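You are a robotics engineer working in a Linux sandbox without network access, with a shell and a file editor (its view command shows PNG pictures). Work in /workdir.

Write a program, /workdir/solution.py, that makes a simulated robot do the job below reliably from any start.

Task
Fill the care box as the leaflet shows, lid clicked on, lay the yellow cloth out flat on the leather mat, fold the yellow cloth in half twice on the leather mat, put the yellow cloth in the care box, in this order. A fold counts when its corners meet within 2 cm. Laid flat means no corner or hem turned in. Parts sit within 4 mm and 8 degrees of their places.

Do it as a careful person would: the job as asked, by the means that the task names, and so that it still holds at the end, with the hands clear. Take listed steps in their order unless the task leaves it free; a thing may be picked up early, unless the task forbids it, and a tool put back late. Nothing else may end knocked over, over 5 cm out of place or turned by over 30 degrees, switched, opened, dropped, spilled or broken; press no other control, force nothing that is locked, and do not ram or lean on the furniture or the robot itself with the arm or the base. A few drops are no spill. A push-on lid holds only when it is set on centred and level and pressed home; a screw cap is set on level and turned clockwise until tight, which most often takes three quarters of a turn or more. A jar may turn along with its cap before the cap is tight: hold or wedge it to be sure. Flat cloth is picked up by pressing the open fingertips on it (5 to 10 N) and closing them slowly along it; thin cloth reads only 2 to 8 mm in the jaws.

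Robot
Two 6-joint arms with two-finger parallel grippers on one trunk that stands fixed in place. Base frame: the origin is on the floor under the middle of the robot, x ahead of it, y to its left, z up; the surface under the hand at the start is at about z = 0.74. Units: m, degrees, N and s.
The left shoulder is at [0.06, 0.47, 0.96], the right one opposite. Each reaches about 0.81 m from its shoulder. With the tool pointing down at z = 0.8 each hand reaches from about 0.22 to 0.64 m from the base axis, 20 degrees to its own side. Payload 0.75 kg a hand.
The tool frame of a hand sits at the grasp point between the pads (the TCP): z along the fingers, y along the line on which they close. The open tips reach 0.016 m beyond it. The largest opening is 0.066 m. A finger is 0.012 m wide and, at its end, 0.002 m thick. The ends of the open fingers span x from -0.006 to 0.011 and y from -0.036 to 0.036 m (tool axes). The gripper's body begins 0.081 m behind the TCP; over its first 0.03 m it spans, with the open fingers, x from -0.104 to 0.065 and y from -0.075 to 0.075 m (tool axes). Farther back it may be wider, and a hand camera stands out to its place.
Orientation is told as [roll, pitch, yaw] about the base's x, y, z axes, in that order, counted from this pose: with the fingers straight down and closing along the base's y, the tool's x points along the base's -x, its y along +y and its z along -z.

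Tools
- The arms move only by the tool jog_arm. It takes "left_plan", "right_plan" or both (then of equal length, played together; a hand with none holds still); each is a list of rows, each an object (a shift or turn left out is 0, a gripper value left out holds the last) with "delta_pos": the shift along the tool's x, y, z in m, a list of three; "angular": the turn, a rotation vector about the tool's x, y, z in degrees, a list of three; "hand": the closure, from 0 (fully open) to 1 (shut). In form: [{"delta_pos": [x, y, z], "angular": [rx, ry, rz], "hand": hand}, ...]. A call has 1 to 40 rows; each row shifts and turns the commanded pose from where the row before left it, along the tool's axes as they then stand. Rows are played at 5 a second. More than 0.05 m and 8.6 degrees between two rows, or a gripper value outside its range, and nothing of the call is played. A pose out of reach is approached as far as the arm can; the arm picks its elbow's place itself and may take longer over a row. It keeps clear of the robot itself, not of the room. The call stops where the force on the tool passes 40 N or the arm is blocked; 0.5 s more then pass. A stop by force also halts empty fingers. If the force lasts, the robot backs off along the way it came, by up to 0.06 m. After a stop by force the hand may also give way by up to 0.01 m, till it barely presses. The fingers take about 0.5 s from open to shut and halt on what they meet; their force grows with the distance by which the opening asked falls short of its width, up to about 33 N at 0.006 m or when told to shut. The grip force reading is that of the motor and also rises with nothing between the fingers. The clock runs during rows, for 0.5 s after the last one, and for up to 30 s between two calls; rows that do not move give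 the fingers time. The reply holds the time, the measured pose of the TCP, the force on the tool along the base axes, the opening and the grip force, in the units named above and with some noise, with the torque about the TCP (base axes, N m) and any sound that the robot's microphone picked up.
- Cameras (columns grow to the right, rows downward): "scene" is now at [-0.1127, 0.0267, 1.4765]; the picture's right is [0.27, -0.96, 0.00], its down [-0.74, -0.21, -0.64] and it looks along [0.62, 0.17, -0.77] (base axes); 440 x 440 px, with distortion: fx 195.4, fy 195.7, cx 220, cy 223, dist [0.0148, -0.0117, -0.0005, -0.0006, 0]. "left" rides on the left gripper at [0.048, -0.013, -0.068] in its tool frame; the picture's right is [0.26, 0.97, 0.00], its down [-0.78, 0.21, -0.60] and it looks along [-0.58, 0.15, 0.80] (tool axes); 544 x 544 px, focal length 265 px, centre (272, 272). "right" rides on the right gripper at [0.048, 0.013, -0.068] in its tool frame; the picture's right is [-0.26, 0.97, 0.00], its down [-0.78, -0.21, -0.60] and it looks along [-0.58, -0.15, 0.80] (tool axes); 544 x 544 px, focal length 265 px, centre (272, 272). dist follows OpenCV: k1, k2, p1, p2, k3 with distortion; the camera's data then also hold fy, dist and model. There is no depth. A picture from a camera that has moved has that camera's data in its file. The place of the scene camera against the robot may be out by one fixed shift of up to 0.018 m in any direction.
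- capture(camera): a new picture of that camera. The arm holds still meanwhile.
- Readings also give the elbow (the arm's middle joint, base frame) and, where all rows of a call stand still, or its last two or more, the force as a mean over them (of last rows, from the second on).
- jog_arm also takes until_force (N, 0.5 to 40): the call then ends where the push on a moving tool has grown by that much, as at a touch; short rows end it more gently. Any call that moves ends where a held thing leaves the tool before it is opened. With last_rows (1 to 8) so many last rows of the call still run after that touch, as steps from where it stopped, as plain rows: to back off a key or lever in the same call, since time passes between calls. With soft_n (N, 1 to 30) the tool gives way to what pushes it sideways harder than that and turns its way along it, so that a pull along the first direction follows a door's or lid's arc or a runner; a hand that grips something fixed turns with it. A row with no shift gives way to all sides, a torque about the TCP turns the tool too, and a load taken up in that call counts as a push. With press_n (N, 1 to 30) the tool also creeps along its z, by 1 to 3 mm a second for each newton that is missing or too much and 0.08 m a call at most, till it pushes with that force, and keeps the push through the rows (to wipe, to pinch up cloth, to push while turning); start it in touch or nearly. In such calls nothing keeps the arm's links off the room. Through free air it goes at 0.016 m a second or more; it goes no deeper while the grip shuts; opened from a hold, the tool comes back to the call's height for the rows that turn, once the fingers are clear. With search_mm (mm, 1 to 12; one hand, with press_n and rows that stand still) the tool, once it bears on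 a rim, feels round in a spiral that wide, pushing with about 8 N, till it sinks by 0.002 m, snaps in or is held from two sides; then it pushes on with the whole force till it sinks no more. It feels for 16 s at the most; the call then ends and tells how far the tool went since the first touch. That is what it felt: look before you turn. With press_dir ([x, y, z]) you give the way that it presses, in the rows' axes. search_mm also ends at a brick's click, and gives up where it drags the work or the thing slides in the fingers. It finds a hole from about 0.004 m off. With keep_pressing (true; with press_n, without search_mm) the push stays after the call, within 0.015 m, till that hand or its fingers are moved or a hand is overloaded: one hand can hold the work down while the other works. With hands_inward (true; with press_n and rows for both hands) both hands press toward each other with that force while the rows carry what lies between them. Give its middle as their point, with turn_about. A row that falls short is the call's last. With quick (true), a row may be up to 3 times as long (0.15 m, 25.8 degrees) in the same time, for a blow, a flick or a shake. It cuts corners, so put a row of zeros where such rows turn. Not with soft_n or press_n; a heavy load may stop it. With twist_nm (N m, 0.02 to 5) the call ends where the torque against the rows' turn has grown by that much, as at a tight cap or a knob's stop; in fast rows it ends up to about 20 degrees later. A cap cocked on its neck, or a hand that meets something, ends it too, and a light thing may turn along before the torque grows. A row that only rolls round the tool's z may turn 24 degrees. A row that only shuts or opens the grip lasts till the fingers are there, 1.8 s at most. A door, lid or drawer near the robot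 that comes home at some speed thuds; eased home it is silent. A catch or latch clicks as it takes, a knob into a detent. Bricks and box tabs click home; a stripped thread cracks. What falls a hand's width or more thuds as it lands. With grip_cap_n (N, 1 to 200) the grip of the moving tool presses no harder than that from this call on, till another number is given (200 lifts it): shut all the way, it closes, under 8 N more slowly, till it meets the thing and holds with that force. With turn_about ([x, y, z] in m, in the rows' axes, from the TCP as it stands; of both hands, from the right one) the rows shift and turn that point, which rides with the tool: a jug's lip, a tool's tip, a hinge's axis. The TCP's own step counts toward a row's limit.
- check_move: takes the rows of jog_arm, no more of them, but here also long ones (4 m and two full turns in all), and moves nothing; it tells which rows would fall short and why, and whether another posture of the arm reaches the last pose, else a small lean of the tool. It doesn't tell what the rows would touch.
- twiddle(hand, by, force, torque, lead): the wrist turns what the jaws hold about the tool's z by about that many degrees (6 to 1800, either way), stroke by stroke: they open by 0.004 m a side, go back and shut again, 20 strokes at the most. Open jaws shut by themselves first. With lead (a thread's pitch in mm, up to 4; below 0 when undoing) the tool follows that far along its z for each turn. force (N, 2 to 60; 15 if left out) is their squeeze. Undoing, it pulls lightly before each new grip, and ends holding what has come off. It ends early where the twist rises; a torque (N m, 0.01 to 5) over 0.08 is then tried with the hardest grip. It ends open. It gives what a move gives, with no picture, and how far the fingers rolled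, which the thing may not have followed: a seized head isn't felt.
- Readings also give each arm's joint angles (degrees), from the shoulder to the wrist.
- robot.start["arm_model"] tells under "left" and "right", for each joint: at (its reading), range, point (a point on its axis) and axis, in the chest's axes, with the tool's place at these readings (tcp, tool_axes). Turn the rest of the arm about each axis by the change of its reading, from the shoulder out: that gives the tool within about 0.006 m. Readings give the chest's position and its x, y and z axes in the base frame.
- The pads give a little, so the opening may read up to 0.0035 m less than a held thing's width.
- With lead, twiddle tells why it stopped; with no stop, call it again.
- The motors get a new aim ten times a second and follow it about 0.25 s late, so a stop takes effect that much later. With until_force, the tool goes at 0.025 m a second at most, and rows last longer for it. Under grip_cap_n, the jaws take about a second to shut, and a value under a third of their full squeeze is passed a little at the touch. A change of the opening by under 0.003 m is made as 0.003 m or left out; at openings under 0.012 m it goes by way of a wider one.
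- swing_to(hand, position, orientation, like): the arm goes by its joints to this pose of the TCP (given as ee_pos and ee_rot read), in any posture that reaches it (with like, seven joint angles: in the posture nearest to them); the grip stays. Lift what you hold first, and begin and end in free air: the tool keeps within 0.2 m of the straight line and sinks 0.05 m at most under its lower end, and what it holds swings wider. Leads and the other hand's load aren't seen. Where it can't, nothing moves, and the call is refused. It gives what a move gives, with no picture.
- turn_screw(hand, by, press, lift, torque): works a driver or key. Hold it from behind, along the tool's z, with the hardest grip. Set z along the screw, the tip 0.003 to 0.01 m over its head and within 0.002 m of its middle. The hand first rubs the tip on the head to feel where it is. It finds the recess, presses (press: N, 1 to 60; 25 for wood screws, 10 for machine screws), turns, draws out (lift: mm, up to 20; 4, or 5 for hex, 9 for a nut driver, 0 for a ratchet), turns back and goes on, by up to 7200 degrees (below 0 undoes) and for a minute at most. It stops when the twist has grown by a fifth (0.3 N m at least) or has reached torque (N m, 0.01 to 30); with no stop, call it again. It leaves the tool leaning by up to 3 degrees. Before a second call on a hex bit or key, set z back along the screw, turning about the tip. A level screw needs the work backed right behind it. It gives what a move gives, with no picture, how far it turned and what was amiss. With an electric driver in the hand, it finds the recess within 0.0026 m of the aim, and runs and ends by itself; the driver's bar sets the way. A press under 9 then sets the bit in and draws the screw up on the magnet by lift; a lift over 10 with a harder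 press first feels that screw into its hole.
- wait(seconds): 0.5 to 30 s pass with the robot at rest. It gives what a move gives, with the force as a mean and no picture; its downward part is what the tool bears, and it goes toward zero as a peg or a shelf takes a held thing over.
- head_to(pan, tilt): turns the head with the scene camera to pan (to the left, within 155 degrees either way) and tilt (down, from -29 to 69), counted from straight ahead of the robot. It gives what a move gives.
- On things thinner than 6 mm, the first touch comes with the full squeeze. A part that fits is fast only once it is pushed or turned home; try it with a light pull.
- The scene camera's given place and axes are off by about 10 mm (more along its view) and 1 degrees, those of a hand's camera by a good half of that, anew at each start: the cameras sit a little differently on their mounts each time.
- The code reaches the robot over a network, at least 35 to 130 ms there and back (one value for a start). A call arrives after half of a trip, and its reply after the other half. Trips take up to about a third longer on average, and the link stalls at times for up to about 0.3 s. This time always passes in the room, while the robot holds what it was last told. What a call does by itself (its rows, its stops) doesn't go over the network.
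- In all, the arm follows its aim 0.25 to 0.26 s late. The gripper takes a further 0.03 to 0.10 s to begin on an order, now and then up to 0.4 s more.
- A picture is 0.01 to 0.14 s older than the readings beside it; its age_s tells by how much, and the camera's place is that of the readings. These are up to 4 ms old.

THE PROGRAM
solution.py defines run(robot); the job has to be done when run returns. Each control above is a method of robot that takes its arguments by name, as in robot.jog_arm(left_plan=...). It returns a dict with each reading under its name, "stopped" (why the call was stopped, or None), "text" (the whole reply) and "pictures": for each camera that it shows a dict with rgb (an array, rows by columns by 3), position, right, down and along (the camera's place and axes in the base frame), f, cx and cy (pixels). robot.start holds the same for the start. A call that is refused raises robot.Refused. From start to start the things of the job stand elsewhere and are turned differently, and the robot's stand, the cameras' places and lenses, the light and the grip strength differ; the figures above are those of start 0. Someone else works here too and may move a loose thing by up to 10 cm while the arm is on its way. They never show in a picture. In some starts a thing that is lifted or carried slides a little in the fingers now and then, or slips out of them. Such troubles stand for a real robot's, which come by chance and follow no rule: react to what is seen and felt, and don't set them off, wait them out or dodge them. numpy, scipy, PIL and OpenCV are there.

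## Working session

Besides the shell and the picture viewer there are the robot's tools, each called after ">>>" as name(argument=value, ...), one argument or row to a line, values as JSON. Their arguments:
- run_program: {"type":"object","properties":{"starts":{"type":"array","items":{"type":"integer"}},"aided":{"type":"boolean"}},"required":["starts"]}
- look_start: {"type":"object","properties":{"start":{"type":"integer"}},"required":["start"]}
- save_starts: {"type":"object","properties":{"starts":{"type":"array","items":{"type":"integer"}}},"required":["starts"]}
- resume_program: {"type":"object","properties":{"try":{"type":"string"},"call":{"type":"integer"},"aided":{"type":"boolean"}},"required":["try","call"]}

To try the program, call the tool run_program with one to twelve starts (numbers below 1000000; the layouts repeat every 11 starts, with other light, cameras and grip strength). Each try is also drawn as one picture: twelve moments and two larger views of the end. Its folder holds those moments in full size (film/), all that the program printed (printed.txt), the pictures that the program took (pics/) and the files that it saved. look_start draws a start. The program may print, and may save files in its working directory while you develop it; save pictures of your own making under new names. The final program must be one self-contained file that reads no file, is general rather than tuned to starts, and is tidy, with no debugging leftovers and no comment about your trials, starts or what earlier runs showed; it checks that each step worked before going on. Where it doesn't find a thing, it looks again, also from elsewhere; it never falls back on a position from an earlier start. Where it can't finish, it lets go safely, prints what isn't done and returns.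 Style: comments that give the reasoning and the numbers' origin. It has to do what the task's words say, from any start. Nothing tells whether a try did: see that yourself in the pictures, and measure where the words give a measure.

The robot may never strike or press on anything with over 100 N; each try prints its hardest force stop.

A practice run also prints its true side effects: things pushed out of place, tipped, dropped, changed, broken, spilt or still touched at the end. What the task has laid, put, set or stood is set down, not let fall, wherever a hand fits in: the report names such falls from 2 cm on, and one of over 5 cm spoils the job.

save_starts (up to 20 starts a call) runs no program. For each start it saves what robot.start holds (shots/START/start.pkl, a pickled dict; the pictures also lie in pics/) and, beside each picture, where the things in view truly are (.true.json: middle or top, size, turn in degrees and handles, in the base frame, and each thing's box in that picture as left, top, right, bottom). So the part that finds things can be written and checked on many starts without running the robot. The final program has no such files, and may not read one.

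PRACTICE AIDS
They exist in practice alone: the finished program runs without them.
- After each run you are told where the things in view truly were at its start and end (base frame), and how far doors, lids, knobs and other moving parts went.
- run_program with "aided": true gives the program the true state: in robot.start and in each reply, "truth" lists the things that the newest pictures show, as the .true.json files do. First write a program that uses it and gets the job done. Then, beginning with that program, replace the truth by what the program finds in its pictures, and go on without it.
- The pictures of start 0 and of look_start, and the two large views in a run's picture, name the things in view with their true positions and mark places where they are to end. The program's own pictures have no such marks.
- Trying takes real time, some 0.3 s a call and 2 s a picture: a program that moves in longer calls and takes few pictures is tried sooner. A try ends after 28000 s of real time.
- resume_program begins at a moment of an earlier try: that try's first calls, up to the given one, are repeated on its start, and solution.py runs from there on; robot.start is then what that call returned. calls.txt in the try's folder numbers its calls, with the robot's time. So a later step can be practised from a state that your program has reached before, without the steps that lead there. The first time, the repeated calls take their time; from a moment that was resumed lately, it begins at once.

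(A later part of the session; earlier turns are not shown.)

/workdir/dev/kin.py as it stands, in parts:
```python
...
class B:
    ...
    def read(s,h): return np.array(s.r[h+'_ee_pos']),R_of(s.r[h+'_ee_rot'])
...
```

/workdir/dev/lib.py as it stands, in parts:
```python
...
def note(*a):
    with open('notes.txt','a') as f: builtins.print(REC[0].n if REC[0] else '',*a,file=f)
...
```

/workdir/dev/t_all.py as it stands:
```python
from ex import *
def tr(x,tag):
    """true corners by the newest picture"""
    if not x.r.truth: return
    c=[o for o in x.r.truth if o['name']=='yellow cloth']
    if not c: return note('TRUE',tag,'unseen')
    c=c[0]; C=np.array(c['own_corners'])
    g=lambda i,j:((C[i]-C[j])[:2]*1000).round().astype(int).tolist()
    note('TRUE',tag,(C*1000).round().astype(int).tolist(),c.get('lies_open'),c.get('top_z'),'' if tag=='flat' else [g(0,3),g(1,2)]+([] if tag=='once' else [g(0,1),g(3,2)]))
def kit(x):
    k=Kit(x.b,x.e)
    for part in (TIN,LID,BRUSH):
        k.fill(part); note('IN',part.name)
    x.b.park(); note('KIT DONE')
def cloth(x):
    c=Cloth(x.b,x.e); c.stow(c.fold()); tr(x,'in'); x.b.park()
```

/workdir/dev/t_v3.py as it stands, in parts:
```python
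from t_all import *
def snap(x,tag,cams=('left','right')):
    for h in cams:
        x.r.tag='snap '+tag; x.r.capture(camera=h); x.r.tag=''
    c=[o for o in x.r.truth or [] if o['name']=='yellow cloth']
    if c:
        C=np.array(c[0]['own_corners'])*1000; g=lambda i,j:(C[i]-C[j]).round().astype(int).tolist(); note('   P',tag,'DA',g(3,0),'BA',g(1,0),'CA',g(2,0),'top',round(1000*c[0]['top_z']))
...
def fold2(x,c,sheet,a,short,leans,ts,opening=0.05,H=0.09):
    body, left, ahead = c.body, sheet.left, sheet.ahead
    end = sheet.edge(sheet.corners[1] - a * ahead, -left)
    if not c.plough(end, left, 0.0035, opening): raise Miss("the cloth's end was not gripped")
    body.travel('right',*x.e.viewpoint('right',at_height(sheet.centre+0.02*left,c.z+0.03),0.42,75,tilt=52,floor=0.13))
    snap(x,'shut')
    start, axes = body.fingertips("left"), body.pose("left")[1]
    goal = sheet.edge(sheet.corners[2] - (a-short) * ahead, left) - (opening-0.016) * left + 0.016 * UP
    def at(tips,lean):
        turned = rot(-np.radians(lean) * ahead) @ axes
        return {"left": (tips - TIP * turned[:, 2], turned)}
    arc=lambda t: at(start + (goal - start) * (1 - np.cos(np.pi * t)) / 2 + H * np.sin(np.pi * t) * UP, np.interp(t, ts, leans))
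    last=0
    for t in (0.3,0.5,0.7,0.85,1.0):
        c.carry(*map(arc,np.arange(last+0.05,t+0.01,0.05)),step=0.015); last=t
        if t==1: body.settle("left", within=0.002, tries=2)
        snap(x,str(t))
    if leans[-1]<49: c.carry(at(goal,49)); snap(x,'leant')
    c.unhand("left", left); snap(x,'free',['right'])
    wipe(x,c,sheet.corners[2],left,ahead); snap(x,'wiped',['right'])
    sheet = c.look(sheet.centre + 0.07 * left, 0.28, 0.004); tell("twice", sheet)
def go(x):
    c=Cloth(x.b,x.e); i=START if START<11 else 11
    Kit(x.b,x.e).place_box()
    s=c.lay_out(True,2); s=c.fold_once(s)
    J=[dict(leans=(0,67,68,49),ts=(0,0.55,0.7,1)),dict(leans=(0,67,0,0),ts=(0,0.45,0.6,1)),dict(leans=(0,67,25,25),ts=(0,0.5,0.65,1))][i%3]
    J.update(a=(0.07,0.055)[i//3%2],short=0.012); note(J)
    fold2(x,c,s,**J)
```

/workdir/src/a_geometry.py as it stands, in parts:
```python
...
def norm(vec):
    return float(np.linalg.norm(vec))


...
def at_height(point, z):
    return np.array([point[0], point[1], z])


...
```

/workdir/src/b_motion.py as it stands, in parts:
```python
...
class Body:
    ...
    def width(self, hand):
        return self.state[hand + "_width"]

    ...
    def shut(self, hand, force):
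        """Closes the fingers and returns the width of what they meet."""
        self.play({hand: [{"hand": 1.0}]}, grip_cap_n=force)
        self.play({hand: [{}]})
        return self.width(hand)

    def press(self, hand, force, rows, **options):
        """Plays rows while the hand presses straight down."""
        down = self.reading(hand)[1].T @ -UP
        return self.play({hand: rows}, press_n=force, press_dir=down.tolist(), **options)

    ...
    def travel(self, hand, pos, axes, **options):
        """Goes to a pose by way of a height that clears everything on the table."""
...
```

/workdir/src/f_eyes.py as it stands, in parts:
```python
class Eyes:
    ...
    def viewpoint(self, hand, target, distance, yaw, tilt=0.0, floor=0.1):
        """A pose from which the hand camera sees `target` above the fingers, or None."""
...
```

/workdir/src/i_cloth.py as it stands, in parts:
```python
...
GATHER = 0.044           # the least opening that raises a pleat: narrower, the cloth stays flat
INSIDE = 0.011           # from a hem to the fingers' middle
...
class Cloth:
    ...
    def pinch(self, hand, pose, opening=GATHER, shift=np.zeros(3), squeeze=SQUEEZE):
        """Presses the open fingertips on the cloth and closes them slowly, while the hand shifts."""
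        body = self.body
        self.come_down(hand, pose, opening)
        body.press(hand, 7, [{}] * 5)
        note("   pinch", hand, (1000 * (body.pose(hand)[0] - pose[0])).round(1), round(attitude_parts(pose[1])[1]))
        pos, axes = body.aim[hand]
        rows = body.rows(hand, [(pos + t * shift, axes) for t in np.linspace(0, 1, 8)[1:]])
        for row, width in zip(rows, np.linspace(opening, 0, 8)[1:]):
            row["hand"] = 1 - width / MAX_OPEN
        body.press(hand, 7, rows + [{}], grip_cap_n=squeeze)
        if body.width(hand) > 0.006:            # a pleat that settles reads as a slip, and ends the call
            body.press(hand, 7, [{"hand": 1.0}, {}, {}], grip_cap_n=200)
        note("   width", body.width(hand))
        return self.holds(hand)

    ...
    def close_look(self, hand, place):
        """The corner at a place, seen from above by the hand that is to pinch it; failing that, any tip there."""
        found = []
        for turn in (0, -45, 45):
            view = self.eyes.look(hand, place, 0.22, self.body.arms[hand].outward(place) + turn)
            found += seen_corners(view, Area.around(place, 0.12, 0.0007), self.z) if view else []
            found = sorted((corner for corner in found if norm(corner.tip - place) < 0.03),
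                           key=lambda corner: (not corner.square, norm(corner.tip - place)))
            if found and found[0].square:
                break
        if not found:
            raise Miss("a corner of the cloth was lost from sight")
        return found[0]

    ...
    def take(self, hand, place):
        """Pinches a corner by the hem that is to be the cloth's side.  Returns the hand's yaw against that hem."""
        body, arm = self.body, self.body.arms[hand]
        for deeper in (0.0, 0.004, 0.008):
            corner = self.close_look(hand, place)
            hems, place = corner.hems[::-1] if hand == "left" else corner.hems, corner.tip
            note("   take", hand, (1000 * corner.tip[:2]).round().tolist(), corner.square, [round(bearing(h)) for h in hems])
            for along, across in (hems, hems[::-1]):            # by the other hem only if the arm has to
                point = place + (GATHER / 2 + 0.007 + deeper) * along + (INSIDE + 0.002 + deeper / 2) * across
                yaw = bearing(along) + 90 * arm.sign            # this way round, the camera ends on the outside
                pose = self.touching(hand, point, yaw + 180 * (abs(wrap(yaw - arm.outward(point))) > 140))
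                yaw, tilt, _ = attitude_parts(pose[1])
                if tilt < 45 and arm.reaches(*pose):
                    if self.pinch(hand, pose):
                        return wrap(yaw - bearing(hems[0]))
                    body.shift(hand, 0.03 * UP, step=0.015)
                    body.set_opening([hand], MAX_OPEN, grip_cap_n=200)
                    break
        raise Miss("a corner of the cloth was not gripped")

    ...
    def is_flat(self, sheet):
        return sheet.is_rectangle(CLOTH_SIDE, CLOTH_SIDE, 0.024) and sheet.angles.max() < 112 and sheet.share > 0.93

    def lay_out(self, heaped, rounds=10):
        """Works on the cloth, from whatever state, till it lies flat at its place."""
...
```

View /workdir/dev/m.png

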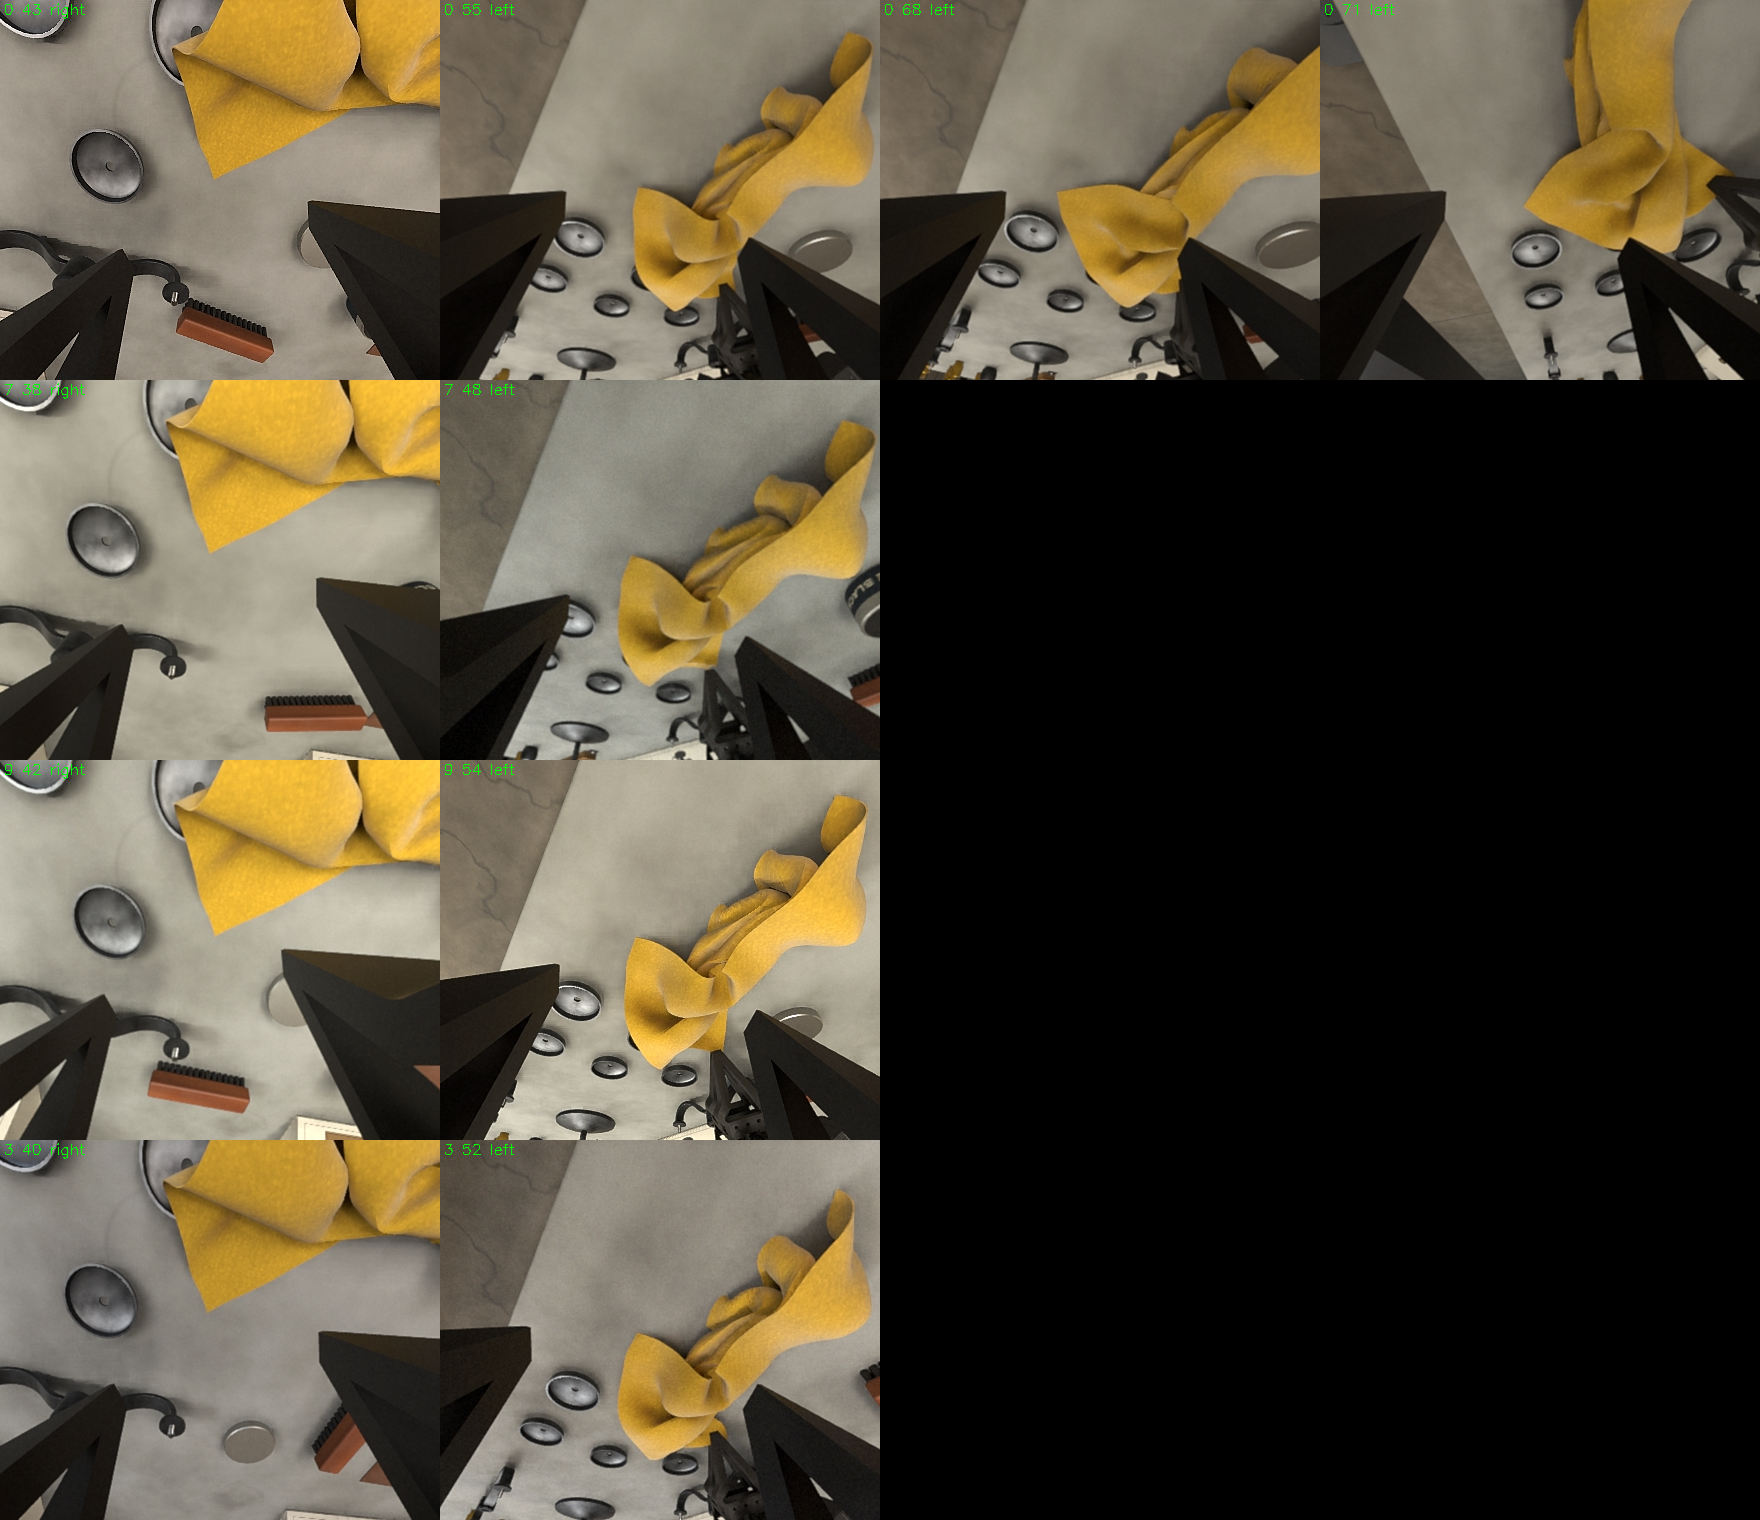

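```bash
cd /workdir && cat dev/lg.py; python3 dev/lg.py 109_start0 60 66; python3 dev/lg.py 109_start3 56 61; python3 dev/at.py 109 flat 4 0.25 0.01 0.62 0.38 0.00085
```

```text
import sys; sys.path.insert(0,'/workdir/dev')
from lib import *
d,V=views(sys.argv[1]); a,b=int(sys.argv[2]),int(sys.argv[3]); arms,_=setup(d)
for h in HANDS: arms[h].offsets=d['cal']['off'][h]
for l in d['log']:
    if a<=l['n']<=b:
        p,A=arms[l['h']].true_pose(*l['read']); c=(l['cmd'][0]-l['read'][0])*1000
        print(l['n'],l['h'][0],(p*1000).round(1),np.round(attitude_parts(A),1),'cmd-read',c.round(1),l['rows'],{k:v for k,v in l['o'].items() if k!='press_dir'} or '',str(l['stop'] or '')[:30])
60 l [ 356.4 -165.8  770.5] [-65.8  38.5 -65.9] cmd-read [ 0.1 -7.6 28.7] 1  
61 l [ 357.9 -167.8  768.5] [-65.9  39.5 -65.9] cmd-read [-2.8 -2.4  1.7] 2  
62 l [ 358.7 -169.9  759.2] [-65.9  40.1 -65.7] cmd-read [-3.5 -0.3 11. ] 5 {'press_n': 7} 
63 l [ 366.9 -172.3  758.7] [-65.3  41.4 -65.2] cmd-read [-11.7   2.1   9.1] 8 {'press_n': 7, 'grip_cap_n': 15} 
64 l [ 356.7 -167.5  770.7] [-65.7  39.1 -65.7] cmd-read [-0.7 -4.4 44.8] 3  
65 l [ 356.1 -166.8  770.4] [-65.7  39.1 -65.9] cmd-read [-0.1 -5.1 27.1] 1 {'grip_cap_n': 200} 
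66 l [ 300.8 -118.3  871.5] [-67.8  18.  -66.8] cmd-read [ 0.  -3.8 25.7] 6  
56 l [ 358.3 -166.   771.1] [-73.3  39.  -72.9] cmd-read [-4.3 -3.8  2.7] 1  
57 l [ 357.7 -165.8  770.3] [-73.   38.8 -73.1] cmd-read [-2.7 -6.1 22. ] 1  
58 l [ 356.9 -167.1  764.6] [-73.2  39.3 -73. ] cmd-read [-3.3 -2.  -1.2] 2  
59 l [ 357.6 -169.8  764.3] [-73.5  40.1 -73.1] cmd-read [-4.2  0.6 -1. ] 5 {'press_n': 7} 
60 l [ 362.3 -171.4  763.8] [-72.8  41.1 -72.6] cmd-read [-9.1  2.1  3.3] 8 {'press_n': 7, 'grip_cap_n': 15} 
8
```

View /workdir/dev/m.png

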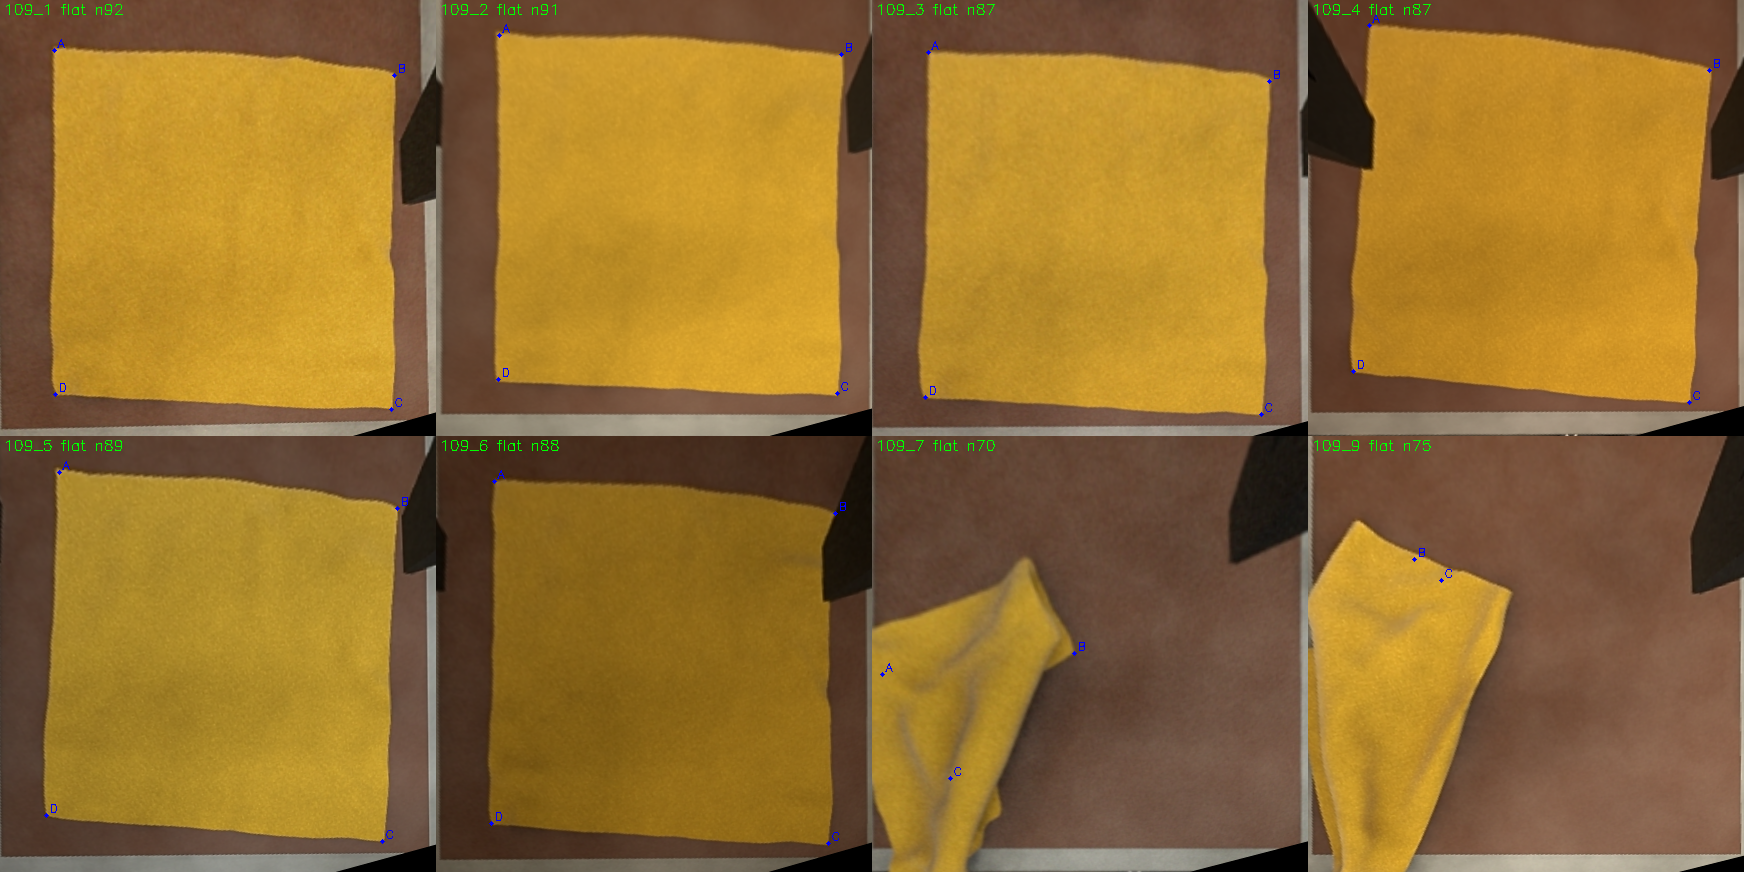

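```bash
cd /workdir && python3 - <<'E'
p='src/i_cloth.py'; s=open(p).read()
s=s.replace('''        body.press(hand, 7, rows + [{}], grip_cap_n=squeeze)
        if body.width(hand) > 0.006:            # a pleat that settles reads as a slip, and ends the call
''','''        # A pleat that settles reads as a slip, and ends the call before the fingers are shut.
        if body.press(hand, 7, rows + [{}], grip_cap_n=squeeze) or body.width(hand) > 0.006:
''')
s=s.replace("sheet.angles.max() < 112","sheet.angles.max() < 124")
s=s.replace("found = sorted((corner for corner in found if norm(corner.tip - place) < 0.03),","found = sorted((corner for corner in found if norm(corner.tip - place) < (0.05 if corner.square else 0.03)),")
s=s.replace("point = place + (GATHER / 2 + 0.007 + deeper) * along + (INSIDE + 0.002 + deeper / 2) * across","point = place + (GATHER / 2 + 0.007 + deeper) * along + (INSIDE + 0.003 + deeper) * across")
open(p,'w').write(s)
p='dev/t_v3.py'; s=open(p).read()
s=s.replace("    body.travel('right',*x.e.viewpoint('right',at_height(sheet.centre+0.02*left,c.z+0.03),0.42,75,tilt=52,floor=0.13))\n","")
s=s.replace("cams=('left','right')","cams=('left',)").replace(",['right'])",",['scene'])").replace("(opening-0.016) * left","(opening-0.01) * left")
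s=s.replace("for t in (0.3,0.5,0.7,0.85,1.0):","for t in (0.4,0.7,1.0):").replace("; snap(x,'leant')","")
a=s.index("    J=[dict(leans")
s=s[:a]+'''    J=dict(leans=(0,(67,45)[i%2],0,0),ts=(0,0.45,0.6,1),a=(0.07,0.055)[i//2%2],short=0.008); note(J)
    fold2(x,c,s,**J)
'''
s=s.replace("c.lay_out(True,2)","c.lay_out(True,1)")
open(p,'w').write(s)
E
```

```text
(no output)
```

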